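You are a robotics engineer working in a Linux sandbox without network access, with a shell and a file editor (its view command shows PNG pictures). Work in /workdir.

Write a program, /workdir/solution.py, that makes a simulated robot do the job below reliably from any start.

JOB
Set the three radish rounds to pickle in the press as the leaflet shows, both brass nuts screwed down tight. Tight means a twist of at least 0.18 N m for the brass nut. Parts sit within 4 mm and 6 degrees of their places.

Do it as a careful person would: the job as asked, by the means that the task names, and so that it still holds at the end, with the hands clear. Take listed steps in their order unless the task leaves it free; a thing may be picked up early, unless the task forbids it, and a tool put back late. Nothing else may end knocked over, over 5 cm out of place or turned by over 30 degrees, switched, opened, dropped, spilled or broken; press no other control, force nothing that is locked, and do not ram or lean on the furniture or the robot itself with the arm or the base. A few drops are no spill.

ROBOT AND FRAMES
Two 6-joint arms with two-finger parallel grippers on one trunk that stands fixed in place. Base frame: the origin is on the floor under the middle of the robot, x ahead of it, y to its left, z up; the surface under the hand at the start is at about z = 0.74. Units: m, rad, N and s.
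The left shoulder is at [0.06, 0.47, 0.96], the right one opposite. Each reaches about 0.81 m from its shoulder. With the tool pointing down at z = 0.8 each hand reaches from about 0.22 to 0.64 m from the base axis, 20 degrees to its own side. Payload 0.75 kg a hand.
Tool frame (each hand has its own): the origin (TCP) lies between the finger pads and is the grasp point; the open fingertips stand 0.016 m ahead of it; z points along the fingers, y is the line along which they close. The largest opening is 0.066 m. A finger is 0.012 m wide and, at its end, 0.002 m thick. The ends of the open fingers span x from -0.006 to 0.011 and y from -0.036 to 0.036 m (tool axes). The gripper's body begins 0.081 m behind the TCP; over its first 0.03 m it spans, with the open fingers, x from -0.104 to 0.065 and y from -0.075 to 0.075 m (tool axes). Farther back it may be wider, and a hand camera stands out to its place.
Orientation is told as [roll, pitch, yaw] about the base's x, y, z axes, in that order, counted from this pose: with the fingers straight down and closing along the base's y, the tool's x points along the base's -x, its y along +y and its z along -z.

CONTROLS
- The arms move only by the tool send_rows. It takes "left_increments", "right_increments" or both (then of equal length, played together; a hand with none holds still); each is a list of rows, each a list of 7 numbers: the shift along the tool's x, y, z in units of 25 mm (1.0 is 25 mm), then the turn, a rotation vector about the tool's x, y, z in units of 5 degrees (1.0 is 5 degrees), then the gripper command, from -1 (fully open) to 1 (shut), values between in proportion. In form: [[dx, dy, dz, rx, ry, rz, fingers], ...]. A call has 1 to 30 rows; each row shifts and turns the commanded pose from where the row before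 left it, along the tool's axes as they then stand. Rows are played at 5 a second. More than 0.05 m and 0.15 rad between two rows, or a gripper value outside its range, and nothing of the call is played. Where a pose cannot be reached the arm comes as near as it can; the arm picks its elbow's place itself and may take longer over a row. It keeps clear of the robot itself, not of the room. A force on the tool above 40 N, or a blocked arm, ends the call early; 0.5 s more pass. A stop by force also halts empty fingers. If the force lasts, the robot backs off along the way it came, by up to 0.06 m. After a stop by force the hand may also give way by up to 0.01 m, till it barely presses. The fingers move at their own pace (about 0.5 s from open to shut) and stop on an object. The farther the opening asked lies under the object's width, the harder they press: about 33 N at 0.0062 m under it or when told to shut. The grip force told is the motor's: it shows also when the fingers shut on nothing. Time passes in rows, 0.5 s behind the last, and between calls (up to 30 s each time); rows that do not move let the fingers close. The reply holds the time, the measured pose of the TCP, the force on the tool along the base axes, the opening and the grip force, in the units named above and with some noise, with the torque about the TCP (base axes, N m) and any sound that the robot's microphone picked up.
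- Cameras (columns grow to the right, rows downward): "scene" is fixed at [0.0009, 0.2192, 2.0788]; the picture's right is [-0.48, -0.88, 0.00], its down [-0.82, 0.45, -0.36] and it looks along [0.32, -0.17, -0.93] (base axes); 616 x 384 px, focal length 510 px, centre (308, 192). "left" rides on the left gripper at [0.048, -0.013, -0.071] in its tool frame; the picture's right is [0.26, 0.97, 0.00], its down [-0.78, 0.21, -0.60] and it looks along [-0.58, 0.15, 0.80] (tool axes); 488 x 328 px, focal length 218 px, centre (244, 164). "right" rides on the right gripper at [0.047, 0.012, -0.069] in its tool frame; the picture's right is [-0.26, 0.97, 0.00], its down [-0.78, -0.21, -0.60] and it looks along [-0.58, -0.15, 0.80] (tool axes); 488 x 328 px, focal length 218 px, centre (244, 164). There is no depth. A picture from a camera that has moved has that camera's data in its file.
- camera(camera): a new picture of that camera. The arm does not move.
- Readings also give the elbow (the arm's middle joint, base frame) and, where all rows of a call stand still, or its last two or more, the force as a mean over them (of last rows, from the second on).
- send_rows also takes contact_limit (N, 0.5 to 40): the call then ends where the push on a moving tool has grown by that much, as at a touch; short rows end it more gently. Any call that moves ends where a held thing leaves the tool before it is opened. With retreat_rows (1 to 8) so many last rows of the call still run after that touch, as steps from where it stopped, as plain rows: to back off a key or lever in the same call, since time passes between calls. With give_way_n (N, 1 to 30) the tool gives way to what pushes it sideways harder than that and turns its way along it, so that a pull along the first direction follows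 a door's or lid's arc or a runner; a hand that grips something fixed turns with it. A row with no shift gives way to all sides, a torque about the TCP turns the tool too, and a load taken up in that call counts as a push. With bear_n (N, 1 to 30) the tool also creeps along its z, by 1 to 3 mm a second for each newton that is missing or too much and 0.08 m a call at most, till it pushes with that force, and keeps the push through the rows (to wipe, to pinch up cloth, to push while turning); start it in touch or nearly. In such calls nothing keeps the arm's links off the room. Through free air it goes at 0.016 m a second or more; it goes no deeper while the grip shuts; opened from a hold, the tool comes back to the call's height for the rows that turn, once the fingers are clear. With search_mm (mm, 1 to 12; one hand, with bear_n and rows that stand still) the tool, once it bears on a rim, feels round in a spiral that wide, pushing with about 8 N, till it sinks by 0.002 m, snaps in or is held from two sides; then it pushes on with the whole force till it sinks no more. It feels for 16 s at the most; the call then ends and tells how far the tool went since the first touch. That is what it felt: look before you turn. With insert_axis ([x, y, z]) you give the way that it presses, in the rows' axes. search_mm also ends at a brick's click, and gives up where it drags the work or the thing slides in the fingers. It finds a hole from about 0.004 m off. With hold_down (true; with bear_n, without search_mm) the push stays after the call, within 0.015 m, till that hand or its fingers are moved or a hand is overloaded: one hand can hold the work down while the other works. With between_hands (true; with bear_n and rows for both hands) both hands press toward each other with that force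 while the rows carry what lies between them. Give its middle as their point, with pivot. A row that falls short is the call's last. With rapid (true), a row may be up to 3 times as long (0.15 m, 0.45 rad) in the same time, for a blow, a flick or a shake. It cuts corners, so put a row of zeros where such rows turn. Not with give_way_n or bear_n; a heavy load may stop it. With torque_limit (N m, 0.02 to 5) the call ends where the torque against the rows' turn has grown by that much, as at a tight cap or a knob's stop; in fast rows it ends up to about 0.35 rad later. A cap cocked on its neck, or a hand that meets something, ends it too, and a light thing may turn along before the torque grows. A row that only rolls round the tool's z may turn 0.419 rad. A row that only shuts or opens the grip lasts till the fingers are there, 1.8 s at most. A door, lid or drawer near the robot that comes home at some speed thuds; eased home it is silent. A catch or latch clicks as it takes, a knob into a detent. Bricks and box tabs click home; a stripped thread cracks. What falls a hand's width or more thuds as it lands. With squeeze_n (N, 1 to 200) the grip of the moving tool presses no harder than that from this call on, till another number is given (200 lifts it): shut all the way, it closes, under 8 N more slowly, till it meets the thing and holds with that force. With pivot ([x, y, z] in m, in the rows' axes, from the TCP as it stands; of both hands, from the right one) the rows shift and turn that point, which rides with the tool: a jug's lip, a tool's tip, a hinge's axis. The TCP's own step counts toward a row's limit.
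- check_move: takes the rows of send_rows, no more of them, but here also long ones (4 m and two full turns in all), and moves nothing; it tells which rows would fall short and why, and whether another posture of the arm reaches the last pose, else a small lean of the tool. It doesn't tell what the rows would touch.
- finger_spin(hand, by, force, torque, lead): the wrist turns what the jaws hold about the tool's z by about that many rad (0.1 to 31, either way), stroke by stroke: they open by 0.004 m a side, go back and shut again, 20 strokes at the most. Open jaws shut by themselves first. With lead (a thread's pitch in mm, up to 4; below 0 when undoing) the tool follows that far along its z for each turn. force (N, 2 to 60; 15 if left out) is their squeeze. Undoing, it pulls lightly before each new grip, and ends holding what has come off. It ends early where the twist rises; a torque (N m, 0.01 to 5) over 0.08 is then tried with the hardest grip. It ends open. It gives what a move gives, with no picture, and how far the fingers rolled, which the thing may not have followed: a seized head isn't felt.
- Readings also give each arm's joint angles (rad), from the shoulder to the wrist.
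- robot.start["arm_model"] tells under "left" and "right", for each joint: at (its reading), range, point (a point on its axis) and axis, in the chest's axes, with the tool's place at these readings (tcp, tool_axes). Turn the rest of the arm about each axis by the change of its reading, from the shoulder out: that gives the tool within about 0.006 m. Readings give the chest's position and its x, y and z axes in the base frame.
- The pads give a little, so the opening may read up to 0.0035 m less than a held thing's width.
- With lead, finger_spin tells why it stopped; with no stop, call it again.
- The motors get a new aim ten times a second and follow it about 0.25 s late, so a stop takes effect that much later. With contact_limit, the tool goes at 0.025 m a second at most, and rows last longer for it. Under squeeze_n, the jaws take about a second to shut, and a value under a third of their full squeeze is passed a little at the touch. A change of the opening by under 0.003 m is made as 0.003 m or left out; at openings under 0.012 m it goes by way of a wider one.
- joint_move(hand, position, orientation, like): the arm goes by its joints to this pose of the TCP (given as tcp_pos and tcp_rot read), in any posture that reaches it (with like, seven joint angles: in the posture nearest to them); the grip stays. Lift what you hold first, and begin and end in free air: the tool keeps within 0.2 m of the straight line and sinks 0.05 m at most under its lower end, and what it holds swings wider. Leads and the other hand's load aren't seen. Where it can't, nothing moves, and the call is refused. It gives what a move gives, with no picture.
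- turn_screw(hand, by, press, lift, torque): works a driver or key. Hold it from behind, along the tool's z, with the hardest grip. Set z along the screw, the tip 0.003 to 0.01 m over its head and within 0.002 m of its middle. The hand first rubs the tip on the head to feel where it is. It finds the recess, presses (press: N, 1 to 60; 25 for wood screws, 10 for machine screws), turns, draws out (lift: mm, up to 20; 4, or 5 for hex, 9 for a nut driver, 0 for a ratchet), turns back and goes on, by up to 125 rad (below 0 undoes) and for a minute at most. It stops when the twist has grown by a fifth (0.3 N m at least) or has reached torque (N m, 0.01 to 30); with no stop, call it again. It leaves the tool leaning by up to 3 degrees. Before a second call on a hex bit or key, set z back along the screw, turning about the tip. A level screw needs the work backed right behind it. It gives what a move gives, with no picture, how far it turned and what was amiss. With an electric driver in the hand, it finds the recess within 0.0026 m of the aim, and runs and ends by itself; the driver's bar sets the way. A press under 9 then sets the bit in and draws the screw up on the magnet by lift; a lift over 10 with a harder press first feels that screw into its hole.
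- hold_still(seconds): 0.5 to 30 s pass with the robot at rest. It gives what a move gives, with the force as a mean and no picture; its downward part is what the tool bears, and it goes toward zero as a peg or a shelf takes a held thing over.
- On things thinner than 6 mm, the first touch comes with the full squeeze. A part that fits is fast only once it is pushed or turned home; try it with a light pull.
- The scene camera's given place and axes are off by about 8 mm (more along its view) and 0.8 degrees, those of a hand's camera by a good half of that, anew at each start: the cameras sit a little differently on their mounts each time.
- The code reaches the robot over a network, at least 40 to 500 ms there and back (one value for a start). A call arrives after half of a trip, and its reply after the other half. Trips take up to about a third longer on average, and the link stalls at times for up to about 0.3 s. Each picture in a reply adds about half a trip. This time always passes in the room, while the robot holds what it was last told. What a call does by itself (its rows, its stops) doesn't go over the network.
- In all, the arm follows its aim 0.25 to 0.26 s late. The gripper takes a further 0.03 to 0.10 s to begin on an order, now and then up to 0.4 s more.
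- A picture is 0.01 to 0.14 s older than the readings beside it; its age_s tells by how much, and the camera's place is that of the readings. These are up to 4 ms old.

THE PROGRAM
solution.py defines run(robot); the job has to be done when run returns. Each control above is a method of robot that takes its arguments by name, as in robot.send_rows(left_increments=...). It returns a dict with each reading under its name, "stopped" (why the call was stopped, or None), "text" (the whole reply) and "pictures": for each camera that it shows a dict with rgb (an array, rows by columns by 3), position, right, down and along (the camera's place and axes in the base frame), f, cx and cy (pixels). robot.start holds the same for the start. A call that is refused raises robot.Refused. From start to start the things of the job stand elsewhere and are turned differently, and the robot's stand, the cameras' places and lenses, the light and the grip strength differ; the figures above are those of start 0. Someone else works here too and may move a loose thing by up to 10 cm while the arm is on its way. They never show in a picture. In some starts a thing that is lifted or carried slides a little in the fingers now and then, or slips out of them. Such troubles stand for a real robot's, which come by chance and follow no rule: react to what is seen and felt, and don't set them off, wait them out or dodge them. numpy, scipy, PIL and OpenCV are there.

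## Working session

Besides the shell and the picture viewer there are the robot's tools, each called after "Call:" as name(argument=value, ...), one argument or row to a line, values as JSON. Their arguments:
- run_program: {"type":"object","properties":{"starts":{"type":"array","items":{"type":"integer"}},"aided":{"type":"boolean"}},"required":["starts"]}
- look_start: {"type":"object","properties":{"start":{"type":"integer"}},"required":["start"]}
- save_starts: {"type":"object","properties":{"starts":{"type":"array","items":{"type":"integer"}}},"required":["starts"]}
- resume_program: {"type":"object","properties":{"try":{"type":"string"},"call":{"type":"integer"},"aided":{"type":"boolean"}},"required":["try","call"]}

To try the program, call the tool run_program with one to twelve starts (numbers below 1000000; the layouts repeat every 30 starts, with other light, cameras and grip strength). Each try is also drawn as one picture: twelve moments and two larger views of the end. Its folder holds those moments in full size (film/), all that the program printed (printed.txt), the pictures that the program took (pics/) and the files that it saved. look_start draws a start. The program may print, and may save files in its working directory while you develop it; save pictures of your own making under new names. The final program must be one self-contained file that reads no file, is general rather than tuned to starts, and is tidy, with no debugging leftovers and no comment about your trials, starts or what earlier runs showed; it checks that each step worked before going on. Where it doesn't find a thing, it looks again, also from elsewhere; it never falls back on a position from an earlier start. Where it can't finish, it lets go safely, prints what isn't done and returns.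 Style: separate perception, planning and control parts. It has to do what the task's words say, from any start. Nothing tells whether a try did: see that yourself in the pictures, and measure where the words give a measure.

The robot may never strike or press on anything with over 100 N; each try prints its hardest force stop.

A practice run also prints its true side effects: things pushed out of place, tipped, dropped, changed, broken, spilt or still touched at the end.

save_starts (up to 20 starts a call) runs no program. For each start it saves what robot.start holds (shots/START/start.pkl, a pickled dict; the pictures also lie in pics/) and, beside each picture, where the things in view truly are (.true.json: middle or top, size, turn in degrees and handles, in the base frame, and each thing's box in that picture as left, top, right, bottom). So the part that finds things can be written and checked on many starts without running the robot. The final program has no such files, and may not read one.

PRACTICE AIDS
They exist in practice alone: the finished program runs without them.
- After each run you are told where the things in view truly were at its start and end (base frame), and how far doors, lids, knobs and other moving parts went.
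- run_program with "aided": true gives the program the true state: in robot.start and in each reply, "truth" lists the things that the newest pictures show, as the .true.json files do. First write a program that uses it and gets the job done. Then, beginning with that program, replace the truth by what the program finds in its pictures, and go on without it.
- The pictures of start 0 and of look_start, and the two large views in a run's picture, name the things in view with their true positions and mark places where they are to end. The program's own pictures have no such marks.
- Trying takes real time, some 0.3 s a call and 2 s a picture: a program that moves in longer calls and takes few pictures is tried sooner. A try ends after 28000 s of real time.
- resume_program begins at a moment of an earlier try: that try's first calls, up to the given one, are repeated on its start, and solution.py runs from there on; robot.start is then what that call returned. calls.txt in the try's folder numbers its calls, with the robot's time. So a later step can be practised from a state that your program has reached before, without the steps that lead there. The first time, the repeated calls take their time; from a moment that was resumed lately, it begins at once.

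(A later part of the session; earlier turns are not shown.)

View /workdir/tmp/a.png

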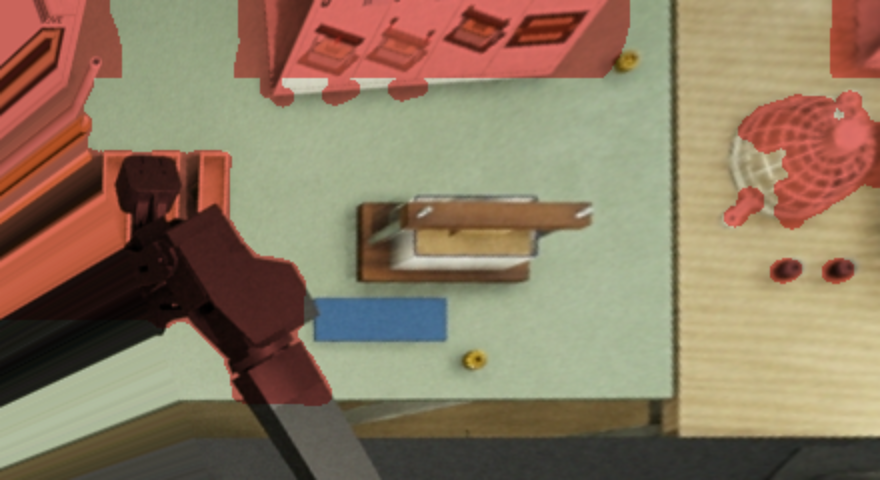

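```bash
cd /workdir; ls; ls src dev; cat src/32_survey.py
```

```text
__pycache__
dev
pics
runs
shots
solution.py
src
start0
tmp
dev:
b1.py
b2.py
base0.py
bot1.py
build.sh
c1.py
cal.py
d1.py
data.py
design.py
dims.py
ed.py
fing.py
fit0.py
fmask.py
geo.py
go.sh
head.py
inj.py
inj2.py
j1.py
k2.py
kin0.py
l1.py
lay.py
lib.py
m1.py
m2.py
n1.py
n2.py
n3.py
n4.py
n4_data.py
n5.py
p1.py
p2.py
q1.py
q2.py
q3.py
q4.py
rec.py
refit.py
s1.py
s2.py
s3.py
s4.py
s5.py
s57.py
s6.py
sheet.py
show.py
sum.py
t1.py
t2.py
t3.py
t4.py
t5.py
t6.py
t7.py
t8.py
taps.py
tq.py
tq2.py
trace.py
v1.py
v2.py
v3.py
v4.py
v5.py
wire.py
x1.py

src:
00_head.py
10_geometry.py
20_parts.py
21_robot.py
30_fitting.py
31_calibration.py
32_survey.py
40_poses.py
41_room.py
42_grips.py
43_planner.py
50_arm.py
60_bench.py
61_skills.py
62_fitting_in.py
70_job.py


# ======================================================================================
# Perception: finding things on the table
# ======================================================================================

BACK = 0.715  # what stands farther ahead than this is tall
CLEAR, FAINT = 0.42, 0.09  # the evidence that one picture gives of a thing


class Raster:
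    """Square cells over the work area; rows run along x and columns along y."""

    ORIGIN, EXTENT = np.array([0.12, -0.66]), np.array([0.72, 1.32])

    def __init__(self, cell):
        self.cell = cell
        self.shape = tuple(np.round(self.EXTENT / cell).astype(int))

    def points(self, z):
        cells = np.dstack(np.indices(self.shape))
        return np.dstack([self.ORIGIN + (cells + 0.5) * self.cell, np.full(self.shape, z)])

    def cells(self, points):
        cells = ((points[..., :2] - self.ORIGIN) / self.cell).astype(np.int32)
        return cells[..., 0].clip(0, self.shape[0] - 1), cells[..., 1].clip(0, self.shape[1] - 1)

    def hull(self, points):
        cells = (points[:, :2] - self.ORIGIN) / self.cell - 0.5
        return cv2.convexHull(np.round(cells[:, ::-1]).astype(np.int32))

    def resampled(self, image):
        return cv2.resize(image.astype(np.float32), self.shape[::-1], interpolation=cv2.INTER_NEAREST)

    def disc(self, radius):
        return cv2.getStructuringElement(cv2.MORPH_ELLIPSE, (2 * round(radius / self.cell) + 1,) * 2)


def ramp(values, low, high):
    return np.clip((values - low) / (high - low), 0, 1).astype(np.float32)


class TopView:
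    """A picture laid flat on the table, with its colours told relative to the table's."""

    RASTER, LEVEL = Raster(0.003), TABLE_Z + 0.014

    def __init__(self, picture):
        self.picture = picture
        self.points = self.RASTER.points(self.LEVEL)
        pixels = picture.project(np.eye(4), self.points)
        self.seen = sample(picture.blocked, pixels) == 0
        logs = np.log(sample(cv2.GaussianBlur(picture.rgb, (0, 0), 0.7), pixels) + 8)
        colours = np.dstack([logs[..., 0] - logs[..., 1], logs[..., 2] - logs[..., 1], logs[..., 1]])
        middle = (np.abs(self.points[..., :2] - [0.49, 0]) < [0.2, 0.33]).all(2) & self.seen
        pale = colours[middle & (colours[..., 2] > 4.5) & (colours[..., 0] < 0.04)]
        table = np.median(pale, axis=0) if len(pale) else np.zeros(3)
        red, blue, light = np.moveaxis(colours - table, 2, 0)
        self.whiteness = (blue + light).astype(np.float32)
        self.classes = {
            "brown": ramp(red, 0.14, 0.26) * ramp(-light, 0.1, 0.22),
            "green": ramp(-red, 0.2, 0.35) * ramp(-blue, 0.15, 0.3),
            "tan": ramp(red - blue, 0.1, 0.25) * ramp(light, -0.45, -0.3) * ramp(red, -0.06, 0),
            "gold": ramp(-blue, 0.33, 0.5) * ramp(red, -0.2, -0.05) * ramp(light, -0.8, -0.55),
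            "blue": ramp(blue - red, 0.18, 0.3) * ramp(blue, 0.02, 0.12),
        }
        painted = (np.abs(red) < 0.085) & (np.abs(blue) < 0.11) & (np.abs(light + 0.15) < 0.5)
        rough = np.hypot(*np.gradient(self.whiteness))
        self.top = self._table_top(painted & self.seen)
        self.table = painted & (rough < 0.035) & self.seen | self._next_table(red - blue, light, rough)
        reach = np.min([np.linalg.norm(self.points[..., :2] - s[:2], axis=2)
                        for s in SHOULDER.values()], axis=0)
        self.backing = self._backing()
        self.area = (self.top > 0) & self.seen & (reach < 0.80) & ~(self.backing & (self.points[..., 0] > 0.76))

    def _table_top(self, painted):
        """The hull of the broad patches that have the table's colour, but for the next table and the robot's stand."""
        painted = cv2.morphologyEx(painted.astype(np.uint8), cv2.MORPH_OPEN, self.RASTER.disc(0.012))
        _, labels, stats, centres = cv2.connectedComponentsWithStats(painted)
        centres = self.RASTER.ORIGIN + centres[:, ::-1] * self.RASTER.cell
        kept = (stats[:, cv2.CC_STAT_AREA] > 600) & (centres > [0.22, -0.42]).all(1)
        broad = self.points[(painted > 0) & kept[labels]]
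        top = np.zeros_like(painted)
        return cv2.fillConvexPoly(top, self.RASTER.hull(broad), 1) if len(broad) else top

    def _next_table(self, yellow, light, rough):
        """Where the table that adjoins on the right shows its usual colour and grain."""
        beside = (self.top == 0) & self.seen & (self.points[..., 1] < 0)
        usual = beside & (np.abs(self.points[..., 0] - 0.48) < 0.22)
        if not usual.any():
            return usual
        return (beside & (np.abs(yellow - np.median(yellow[usual]) - 0.04) < 0.13)
                & (np.abs(light - np.median(light[usual])) < 0.35)
                & (rough < np.clip(2.5 * np.median(rough[usual]), 0.035, 0.09)))

    def _backing(self):
        """Where something broad, such as the leaflet with its blank margins, stands at the back."""
        covered = (~self.table & (self.points[..., 0] > BACK - 0.03)).astype(np.uint8)
        covered = cv2.morphologyEx(covered, cv2.MORPH_CLOSE, self.RASTER.disc(0.012))
        covered = cv2.morphologyEx(covered, cv2.MORPH_OPEN, self.RASTER.disc(0.024))
        return cv2.dilate(covered, cv2.resize(self.RASTER.disc(0.09), None, fx=0.4, fy=1)) > 0

    def _mean(self, image, stencil):
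        stencil = stencil.astype(np.float32) / stencil.sum()
        seen = self.seen.astype(np.float32)
        return cv2.filter2D(image * seen, -1, stencil) / np.maximum(cv2.filter2D(seen, -1, stencil), 0.6)

    def _scores(self, shape, yaw):
        """How well the shape, so turned, matches at each cell."""
        half = math.ceil((shape.size[0] / 2 + 0.03) / self.RASTER.cell)
        offsets = (np.dstack(np.indices((2 * half + 1,) * 2)) - half) * self.RASTER.cell
        local = offsets @ rot_z(yaw)[:2, :2]
        outside = ((np.abs(local) - shape.size[:2] / 2).max(2) if shape.symmetry
                   else np.linalg.norm(local, axis=2) - shape.size[0] / 2)
        inside, ring = outside < -0.002, (outside > 0.003) & (outside < 0.012)
        if shape is RADISH:
            sector = np.arctan2(local[..., 1], local[..., 0]) // (math.pi / 3)
            around = np.sort([self._mean(self.whiteness, ring & (sector == k)) for k in range(-3, 3)], 0)
            contrast = self._mean(self.whiteness, inside) - (around[-1] + around[-2]) / 2
            return 4 * np.minimum(contrast, self._mean(self.whiteness, inside) + 0.2)
        if shape is TUB:
            inside &= (np.abs(local) > [0.09, 0.046]).any(2)
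        image = self.classes[CUE_NAMES[shape.cue[0]]]
        return self._mean(image, inside) - self._mean(image, ring)

    def candidates(self, shape, count):
        """Where the shape may lie, the most likely first, as points at LEVEL and turns."""
        yaws = np.arange(0, shape.symmetry or 0.01, math.pi / 24)
        scores = np.array([self._scores(shape, yaw) for yaw in yaws])
        best, found = scores.max(0) * self.area, []
        while len(found) < count and best.max() > 0.22:
            cell = np.unravel_index(best.argmax(), best.shape)
            found.append((self.points[cell], yaws[scores[:, cell[0], cell[1]].argmax()]))
            best[np.linalg.norm(self.points - self.points[cell], axis=2) < 0.7 * shape.size[1]] = 0
        return found


class Thing:
    """A part on the table; seat is its pose along the tub's axes once it is in place.

    Its shape is that of its kind, unless it has toppled.
    """

    def __init__(self, kind):
        self.kind, self.shape, self.pose, self.seat = kind, kind, None, None
        self.stopovers = self.attempts = 0  # how often it was put down on the way, and in the tub

    @property
    def position(self):
        return self.pose[:3, 3]

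    def lose(self):
        self.shape, self.pose, self.seat = self.kind, None, None


def resting_doubt(shape, shift_mm, turn_deg):
    """Covariance of a thing that lies flat. No picture tells the tilt of a round one."""
    height, tilt = (1.5, 0.6) if shape.symmetry else (3.0, 0.2)
    return spread(np.array([shift_mm, shift_mm, height]), np.array([tilt, tilt, turn_deg]))


def fit_lengthwise(picture, shape, T, doubt, others):
    """The long edges of a part fit anywhere along them, so a doubtful fit is tried further along."""
    best = first = fit(picture, shape, T, doubt, others)
    for shift in (0.025, -0.025, 0.05, -0.05, 0.075, -0.075) if shape.size[0] > 0.1 else ():
        if 0.3 < best.support < 0.92:
            sighting = fit(picture, shape, first.pose @ pose((shift, 0, 0)), doubt, others)
            if sighting.count > 1.05 * best.count and sighting.support > best.support + 0.06:
                best = sighting
    return best


def fit_in_hand(picture, shape, tool, hold, widths):
    """Fit a held thing; a wider search is believed only if it does clearly better."""
    doubt = spread(np.array([2.5, 1.0, 3.0]), np.array([1.5, 3.0, 1.5]) if shape.symmetry else 0.1)
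    doubt, best = carried(doubt, tool, tool @ hold), None
    for width in widths:
        sighting = fit(picture, shape, tool @ hold, width ** 2 * doubt)
        if best is None or sighting.count > 1.08 * best.count + 3:
            best = sighting
        if best.support > 0.92:
            break
    return best


def tilt_in_hand(picture, shape, pinch, T):
    """How far a held thing has turned from the pose T about the pinch; a right angle if it is unseen."""
    doubt = spread(np.array([1.0, 0.5, 1.0]), np.array([0.1, 15.0, 0.1]))
    sighting = fit(picture, shape, T, carried(doubt, pinch, T))
    return tilt_of(inverse(T) @ sighting.pose) if sighting.support > 0.35 else math.pi / 2


def fit_nut(picture, T, others):
    """The shape that tells best on which side a nut near T lies, and its sighting; in doubt, upright."""
    guesses = [(NUT, 0), (UPTURNED_NUT, 0), *((FALLEN_NUT, k * math.pi / 6) for k in range(12))]
    found = [(shape, fit(picture, shape, T @ turn_pose(yaw), resting_doubt(shape, 6, 12), others, tries=2))
             for shape, yaw in guesses]
    return max(found, key=lambda pair: pair[1].count * pair[1].support ** 3 * (2.5 if pair[0] is NUT else 1))


def evidence(T, found):
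    """How well the sightings, a list for each picture, bear out that a thing lies at T."""
    return sum(max((s.support ** 3 * math.exp(-(apart(s.pose, T) / 0.018) ** 2) for s in sightings), default=0)
               for sightings in found)


class World:
    """Where the parts are, where the table is bare, and where other things stand."""

    def __init__(self):
        self.tub, self.grid, self.plate = Thing(TUB), Thing(GRID), Thing(PLATE)
        self.bar, self.board = Thing(BAR), Thing(BOARD)
        self.radishes, self.nuts = [Thing(RADISH) for _ in range(3)], [Thing(NUT) for _ in range(2)]
        self.things = [self.tub, self.board, self.grid, self.plate, self.bar, *self.radishes, *self.nuts]
        self.bare = self.clutter = None
        self.refuted = []  # poses at which a thing was wrongly thought to lie

    def others(self, *excluded):
        return [(t.shape, t.pose) for t in self.things if t.pose is not None and t not in excluded]

    def missing(self):
        return [t for t in self.things if t.pose is None and t is not self.board]

    def loose_within(self, points, *excluded):
        """The parts, not yet in place, that reach into the hull of these points; nearest first."""
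        def outline(corners):
            return cv2.convexHull(np.float32(corners[:, :2] / MM))

        loose = [t for t in self.things[2:] if t.pose is not None and t.seat is None and t not in excluded and
                 cv2.intersectConvexConvex(outline(points), outline(apply(t.pose, t.shape.corners)))[0]]
        return sorted(loose, key=lambda t: np.linalg.norm(t.position - points.mean(0)))

    def place(self, thing, T):
        """Set the pose of a thing; the tub keeps its x axis to the left, and takes its contents along."""
        thing.pose = T @ turn_pose(math.pi) if thing is self.tub and T[1, 0] < 0 else T
        for seated in self.things:
            if thing is self.tub and seated.seat is not None:
                seated.pose = thing.pose @ seated.seat

    def put(self, thing, seat):
        """Note that a thing has this pose along the tub's axes."""
        thing.seat, thing.pose = seat, self.tub.pose @ seat

    def level_under(self, point, thing):
        """Height of whatever the thing would rest on with its middle over this point."""
        tops = [(t.pose[2, 3], t.shape.top_at(apply(inverse(t.pose), point))) for t in self.things
                if t.pose is not None and t is not thing and (t.shape.symmetry or t.seat is not None)]
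        return max((base + top for base, top in tops if top and thing.shape not in (TUB, BOARD)), default=TABLE_Z)

    def in_tub(self, thing):
        return (np.abs(apply(inverse(self.tub.pose), thing.position)[:2]) < GRID.size[:2] / 2).all()

    def leans(self, thing):
        """Whether a round thing lies partly on the board's edge."""
        if thing.shape.symmetry or self.board.pose is None:
            return False
        beyond = (np.abs(apply(inverse(self.board.pose), thing.position)) - BOARD.size / 2)[:2].max()
        return -0.005 < beyond < thing.shape.size[0] / 2

    def resting(self, thing):
        """A thing's pose without the tilt and the height that one viewpoint has made out."""
        return flat_pose(*thing.position[:2], yaw_of(thing.pose), self.level_under(thing.position, thing))

    def lay_flat(self, thing):
        self.place(thing, self.resting(thing))

    def _confirm(self, view, thing, point, yaw):
        """Fit the thing on the first surface along the line of sight; None if the picture does not bear it out."""
        eye, shape = view.picture.place[:3, 3], thing.shape
        for level in TABLE_Z + np.arange(110, -1, -2) * MM:
            top = level + shape.centres[0, 2] + shape.slabs[0, 2]
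            T = flat_pose(*(eye + (point - eye) * (eye[2] - top) / (eye[2] - point[2]))[:2], yaw, level)
            if 0 <= self.level_under(T[:3, 3], thing) - level < 0.003:
                break
        sighting = fit(view.picture, shape, T, resting_doubt(shape, 6, 4), self.others(thing), tries=2)
        return sighting if sighting.support > 0.45 and sighting.count >= 12 else None

    def search(self, pictures, wanted):
        """Find those of the wanted things that have no pose; the best attested sightings go first."""
        views = [TopView(picture) for picture in pictures]
        for shape in dict.fromkeys(t.shape for t in wanted if t.pose is None):
            kin = [t for t in self.things if t.kind is shape]
            lacking = [t for t in kin if t.pose is None and t in wanted]
            found = [[sighting for place in view.candidates(shape, len(kin) + 2)
                      if (sighting := self._confirm(view, lacking[0], *place))] for view in views]
            rated = [(self._credit(sighting.pose, found), sighting.pose) for sighting in itertools.chain(*found)]
            for credit, T in sorted(rated, key=lambda pair: -pair[0]):
                if lacking and credit and all(t.pose is None or apart(T, t.pose) > 0.7 * shape.size[0] for t in kin):
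                    self.place(lacking.pop(0), T)

    def _credit(self, T, found):
        """How far it is believed that a thing lies at T; less so far to one side, and with each refutation."""
        weight, views = evidence(T, found), len(found)
        refutations = sum(apart(T, other) < 0.015 for other in self.refuted)
        if weight <= (CLEAR if refutations else FAINT) * math.sqrt(views):
            return 0.0
        return min(weight, CLEAR * views) * 0.7 ** refutations * (0.8 if abs(T[1, 3]) > 0.4 else 1.0)

    def refute(self, thing):
        """Forget where a thing is; only clear evidence puts it there again."""
        self.refuted.append(thing.pose)
        thing.lose()

    def renew(self, picture):
        """Drop the poses that the picture does not bear out, and search for those things."""
        for thing in self.things:
            if thing.pose is not None and thing.seat is None:
                sighting = fit_lengthwise(picture, thing.shape, thing.pose, resting_doubt(thing.shape, 5, 3),
                                          self.others(thing))
                if sighting.support < 0.45 or sighting.count < 12:
                    thing.lose()
                elif np.abs(apply(sighting.pose - thing.pose, thing.shape.corners)).max() > 0.006:
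                    self.place(thing, sighting.pose)
        self.search([picture], self.things)

    def chart(self, picture):
        """Take what is neither table nor one of the parts for clutter to be kept clear of."""
        view = TopView(picture)
        parts, eye = np.zeros_like(view.top), picture.place[:3, 3]
        for shape, T in self.others():
            corners = apply(T, shape.corners)
            thrown = eye + (corners - eye) * (eye[2] - view.LEVEL) / (eye[2] - corners[:, 2:])
            cv2.fillConvexPoly(parts, view.RASTER.hull(np.vstack([corners, thrown])), 1)
        ahead = view.points[..., 0]
        clutter = ~view.table & ((view.top > 0) | (ahead > 0.36))
        clutter = cv2.morphologyEx(clutter.astype(np.uint8), cv2.MORPH_CLOSE, view.RASTER.disc(0.006))
        clutter[cv2.dilate(parts, view.RASTER.disc(0.012)) > 0] = 0
        clutter = cv2.morphologyEx(clutter, cv2.MORPH_OPEN, view.RASTER.disc(0.015))
        depth = cv2.distanceTransform(clutter, cv2.DIST_L2, 3) * view.RASTER.cell
        # One picture gives no heights: broad things count as taller, and those at the back as a wall.
        self.clutter = np.maximum(clutter * (TABLE_Z + 0.055 + 0.3 * depth),
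                                  view.backing * (TABLE_Z + 1.5 * (ahead - BACK)))
        self.bare = (view.top > 0) & (self.clutter <= TABLE_Z)


def scene_picture(record, correction=np.eye(4)):
    return Picture(record["rgb"], correction @ told_place(record), told_lens(record))


def scene_correction(record, rough_tub, tub):
    """The motion of the scene camera that makes it agree with the hands about the tub."""
    picture = scene_picture(record)
    doubt = carried(spread(np.array([8, 8, 20]), 0.8), picture.place, rough_tub)
    seen = fit(picture, TUB, rough_tub, doubt / 4 + resting_doubt(TUB, 3, 1)).pose
    level = flat_pose(*seen[:2, 3], yaw_of(seen), seen[2, 3])
    return flat_pose(*tub[:2, 3], yaw_of(tub)) @ inverse(level)
```

```bash
cd /workdir; cat dev/q4.py; cat dev/s5.py; cat dev/go.sh dev/build.sh; cat src/41_room.py
```

```text
exec(open('/workdir/dev/lib.py').read())
run='055_start32'; d=pickle.load(open(glob.glob(f'/workdir/runs/{run}*/log.pkl')[0],'rb')); cp=pickle.load(open(f'/workdir/runs/{run}/cp402.pkl','rb'))
W,M,P=load_cp(run,402); W.put(W.bar,BAR_SEAT.pose)
recs=[(i,r['pictures']['scene'],r['truth']) for i,(n,k,r) in enumerate(d['log']) if i and 'scene' in (r.get('pictures') or {})]
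print([(t.position) for t in W.nuts if t.pose is not None])
for t in W.nuts: t.lose()
pic=scene_picture(recs[-1][1],cp['correction']); W.renew(pic); W.chart(pic); print([(t.position) for t in W.nuts if t.pose is not None])
nut=max(W.nuts,key=lambda t:t.position[0]); base=nut.pose
for dx,dy in ((0,0),(.01,0),(.02,0),(0,.02),(0,.04),(0,-.03),(-.02,.05)):
    nut.pose=shifted(base,[dx,dy,0]); m=P.next_move(NUT_SEATS[0]); print(dx,dy,type(m).__name__,m and getattr(m,'merit',0),m and hasattr(m,'grip') and np.degrees(np.arcsin(m.grip[2,0])).round())
v=TopView(pic); im=sample(pic.rgb,pic.project(np.eye(4),v.points))[...,::-1].astype(np.uint8).copy(); c=W.clutter>TABLE_Z+.01; im[c]=im[c]*[.5,.5,1]
cv2.imwrite('tmp/a.png',cv2.resize(im[::-1,::-1],None,fx=2,fy=2))
exec(open('/workdir/dev/lib.py').read())
if not os.path.exists('tmp/scenes.pkl') or len(sys.argv)>2:
    recs={}
    for f in sorted(glob.glob('runs/0[3-9]*/log.pkl')):
        d=pickle.load(open(f,'rb'))
        if not isinstance(d,dict) or d.get('offset') or 'log' not in d: continue
        r=[rep for n,kw,rep in d['log'][:30] if n=='camera' and kw['camera']=='scene']
        s=int(f.split('start')[1].split('/')[0])
        if r: recs[s]=r[0]['pictures']['scene']
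    pickle.dump(recs,open('tmp/scenes.pkl','wb'))
recs=pickle.load(open('tmp/scenes.pkl','rb')); print(sorted(recs))
def world_of(s):
    r=recs.get(s) or pickle.load(open(f'shots/{s}/start.pkl','rb'))['pictures']['scene']; tr=start_truth(s)
    W=World(); W.search([scene_picture(r)],[W.tub]); tub=[T for sh,T in tr if sh is TUB][0]
    if W.tub.pose is None or np.linalg.norm((W.tub.pose-tub)[:2,3])>.06: p=scene_picture(r)
    else:
        if abs(wrap(yaw_of(tub)-yaw_of(W.tub.pose)))>1: tub=tub@pose(rotation=rot_z(math.pi))
        p=scene_picture(r,scene_correction(r,W.tub.pose,tub))
    W=World()
    for sh,T in tr: next(t for t in W.things if t.kind is sh and t.pose is None).pose=T
    return W,p
if __name__=='__main__':
  ims=[]; ss=eval(sys.argv[1])
  for s in ss:
    W,p=world_of(s); W.chart(p); v=TopView(p)
    im=sample(p.rgb,p.project(np.eye(4),v.points))[...,::-1].astype(np.uint8).copy()
    c=W.clutter>TABLE_Z+.01; im[c]=im[c]*[.5,.5,1]; im[W.bare]=im[W.bare]*[.8,1,.8]
    ims.append(cv2.resize(im[::-1,::-1],None,fx=.85,fy=.85,interpolation=cv2.INTER_AREA))
  sheet(ims,5,'/workdir/tmp/a.png',1,ss)
#!/bin/bash
# go.sh [upto] [run call]
cd /workdir; R=None; [ -n "$2" ] && R="'/workdir/$(ls runs/$2*/cp$3.pkl)'"
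printf "\nRESUME=$R\nUPTO=${1:-9}\n" > tmp/opt.py; dev/build.sh dev/rec.py tmp/opt.py dev/j1.py
#!/bin/bash
# usage: build.sh [dev file]  -> solution.py (src + optional dev tail)
cd /workdir; cat src/*.py "$@" > solution.py; python -m py_compile solution.py && wc -l solution.py


# ======================================================================================
# Planning: the room that a hand needs
# ======================================================================================

def box_points(low, high, spacing):
    """Points on the faces of a box."""
    axes = [np.linspace(a, b, 2 + int((b - a) / spacing)) for a, b in zip(low, high)]
    points = np.array(list(itertools.product(*axes)))
    return points[((points == low) | (points == high)).any(1)]


@functools.lru_cache(maxsize=None)
def hand_points(hand, opening):
    """Points on a hand, in its tool frame; all but the fingers are taken a little too large."""
    points = []
    for behind_tip in (0, 5, 10, 16, 22, 29, 36, 44, 53, 62, 72):
        flare = max(behind_tip - 44, 0) * 0.4
        for x in np.linspace(-4 - 0.172 * behind_tip - flare, 9 + 0.243 * behind_tip + flare / 4, 4):
            for y in opening / MM / 2 + np.array([0, min(1.7 + 0.455 * behind_tip, 24)]):
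                points += [(x, y, 16 - behind_tip), (x, -y, 16 - behind_tip)]
    camera_y = CAMERA_MOUNT[hand][1, 3] / MM
    rail = box_points((-32, -79, -100), (32, 79, -66), 13)
    camera = box_points((34, camera_y - 16, -100), (66, camera_y + 16, -54), 13)
    housing = box_points((-119, -29, -139), (-32, 29, -80), 15)
    wrist = [circle(84, 14)[0] - depth * UP for depth in range(115, 220, 20)]
    return np.vstack([points, rail, camera, housing, *wrist]) * MM


def underside_points(shape):
    half = shape.size / 2
    if not shape.symmetry:
        return np.vstack([circle(shape.size[0], 16)[0], circle(half[0], 6)[0]])
    return box_points((-half[0], -half[1], 0), (half[0], half[1], 0), 0.009)


def moving_points(arm):
    """Points on the open hand and under what it holds."""
    points = hand_points(arm.hand, FULL_OPENING)
    return np.vstack([points, apply(arm.hold, underside_points(arm.load.shape))]) if arm.load else points


class Terrain:
    """The heights of all that stands on the table, but for some excluded things."""

    RASTER = Raster(0.001)
    MARGINS = (0.0, 0.002, 0.004, 0.007, 0.012)

    def __init__(self, world, *excluded):
        solids = [apply(T, corners) for shape, T in world.others(*excluded)
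                  for corners in shape.footprints]
        heights = np.full(self.RASTER.shape, TABLE_Z, np.float32)
        for corners in sorted(solids, key=lambda corners: corners[:, 2].max()):
            cv2.fillConvexPoly(heights, self.RASTER.hull(corners), corners[:, 2].max())
        self.heights = np.maximum(heights, self.RASTER.resampled(world.clutter))
        self.bare = self.RASTER.resampled(world.bare) > 0
        self.layers = [cv2.dilate(self.heights, self.RASTER.disc(m)) for m in self.MARGINS]

    def reserve(self, points):
        """Nothing is to be put down within the hull of these points."""
        self.bare = cv2.fillConvexPoly(self.bare.astype(np.uint8), self.RASTER.hull(points), 0) > 0

    def room(self, tools, points):
        """For each tool pose, the widest margin that its points keep; below 0 if they collide."""
        placed = apply_all(tools, points)
        cells = self.RASTER.cells(placed)
        cleared = sum((placed[..., 2] > layer[cells]).all(1) for layer in self.layers)
        return np.r_[-1.0, self.MARGINS][cleared]

    def crowding(self, shape, poses, margin):
        """For each pose of a thing, how much of it lacks this margin of free, level ground."""
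        free = (self.bare & (np.abs(self.heights - poses[0, 2, 3]) < 0.003)).astype(np.uint8)
        gaps = cv2.distanceTransform(free, cv2.DIST_L2, 3) * self.RASTER.cell
        cells = self.RASTER.cells(apply_all(poses, underside_points(shape)))
        return np.maximum(1 - gaps[cells] / margin, 0).sum(1)


def route(model, terrain, points, start, goal, pace):
    """Joint angles that lead from start to goal, up and over whatever lies between."""
    for level in np.arange(min(start[2, 3], goal[2, 3]), 1.1, 0.015):
        ends = [T if T[2, 3] >= level else within_reach(model, raised(T, level - T[2, 3]))
                for T in (start, goal)]
        first, last = joints_for(model.hand, np.array(ends))
        joints = np.linspace(first, last, 40)
        room = terrain.room(raised(forward(model.hand, joints), -0.018), points)
        if room.min() >= Terrain.MARGINS[-1] and stand_gap(model, joints).min() > 0:
            break
    path = joint_path(first, last, pace)
    if ends[0] is not start:
        path = straight_path(model.hand, start, ends[0], 0.6 * pace) + path
    if ends[1] is not goal:
        path += straight_path(model.hand, ends[1], goal, 0.6 * pace)
    return path


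def vantage(world, arm, thing, near, focus):
    """The tool pose, turned like near and not far from it, that tells best where the thing is.

    The focus is the pose, along the thing's axes, that matters the most.
    """
    offsets = np.array(list(itertools.product(*[np.arange(-0.12, 0.13, 0.03)] * 2, (0.02, 0.045, 0.08, 0.13))))
    tools = shifted(near, offsets)
    room = Terrain(world, arm.load).room(raised(tools, -0.015), moving_points(arm))
    usable = (reach_slack(arm.model, tools) > 0.01) & (room >= Terrain.MARGINS[-1])
    picture, shape = arm.blank_picture(), thing.shape
    stiffness = np.linalg.inv(resting_doubt(shape, 6, 4))

    def cost(k):
        picture.place = tools[k] @ arm.model.mount
        others = world.others(thing, arm.load) + ([(arm.load.shape, tools[k] @ arm.hold)] if arm.load else [])
        index = telling_edges(picture, shape, thing.pose, others)
        if len(index) < 20:
            return np.inf
        J = edge_jacobian(picture, thing.pose, shape.point[index],
                          edge_frames(picture, shape, thing.pose, index)[1])
        variance = np.diag(carried(np.linalg.inv(J.T @ J / 9 + stiffness), np.eye(4), focus))
        doubt = math.sqrt(variance[:2].sum() + bool(shape.symmetry) * variance[5] * 0.1 ** 2)
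        return doubt + 0.012 * np.linalg.norm(offsets[k] - 0.035 * UP) + 0.05 / len(index)

    return tools[min(np.flatnonzero(usable), key=cost)] if usable.any() else raised(near, 0.045)
```

```bash
cd /workdir; sed -i 's/None, fx=0.4, fy=1))/None, fx=0.2, fy=1))/' src/32_survey.py; dev/go.sh 9; python dev/q4.py
```

```text
2723 solution.py
[array([ 0.3 , -0.05,  0.74]), array([ 0.75, -0.28,  0.74])]
[array([ 0.75, -0.28,  0.74]), array([ 0.3 , -0.06,  0.74])]
0 0 Carry 1.3760410966507288 -45.0
0.01 0 Slide 0 False
0.02 0 Slide 0 False
0 0.02 Slide 0 False
0 0.04 NoneType None None
0 -0.03 Carry 3.421890623733712 -45.0
-0.02 0.05 NoneType None None
```

View /workdir/tmp/a.png

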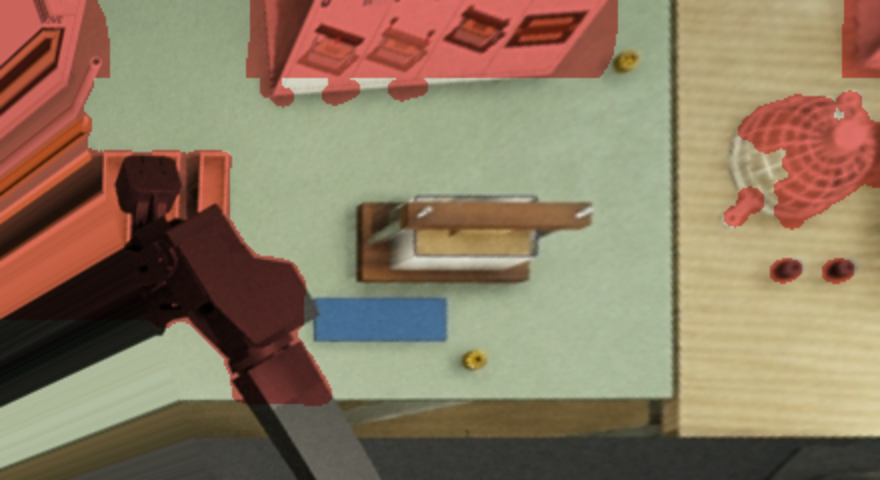

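```bash
cd /workdir; python dev/s5.py "list(range(30,60))"
```

```text
[0, 1, 2, 3, 4, 5, 6, 7, 8, 9, 10, 11, 12, 13, 14, 15, 16, 17, 18, 19, 20, 21, 22, 23, 24, 25, 26, 29, 30, 32, 33, 36, 38, 41, 44, 47, 49, 53, 57, 58, 60, 61, 65, 66, 69]
```

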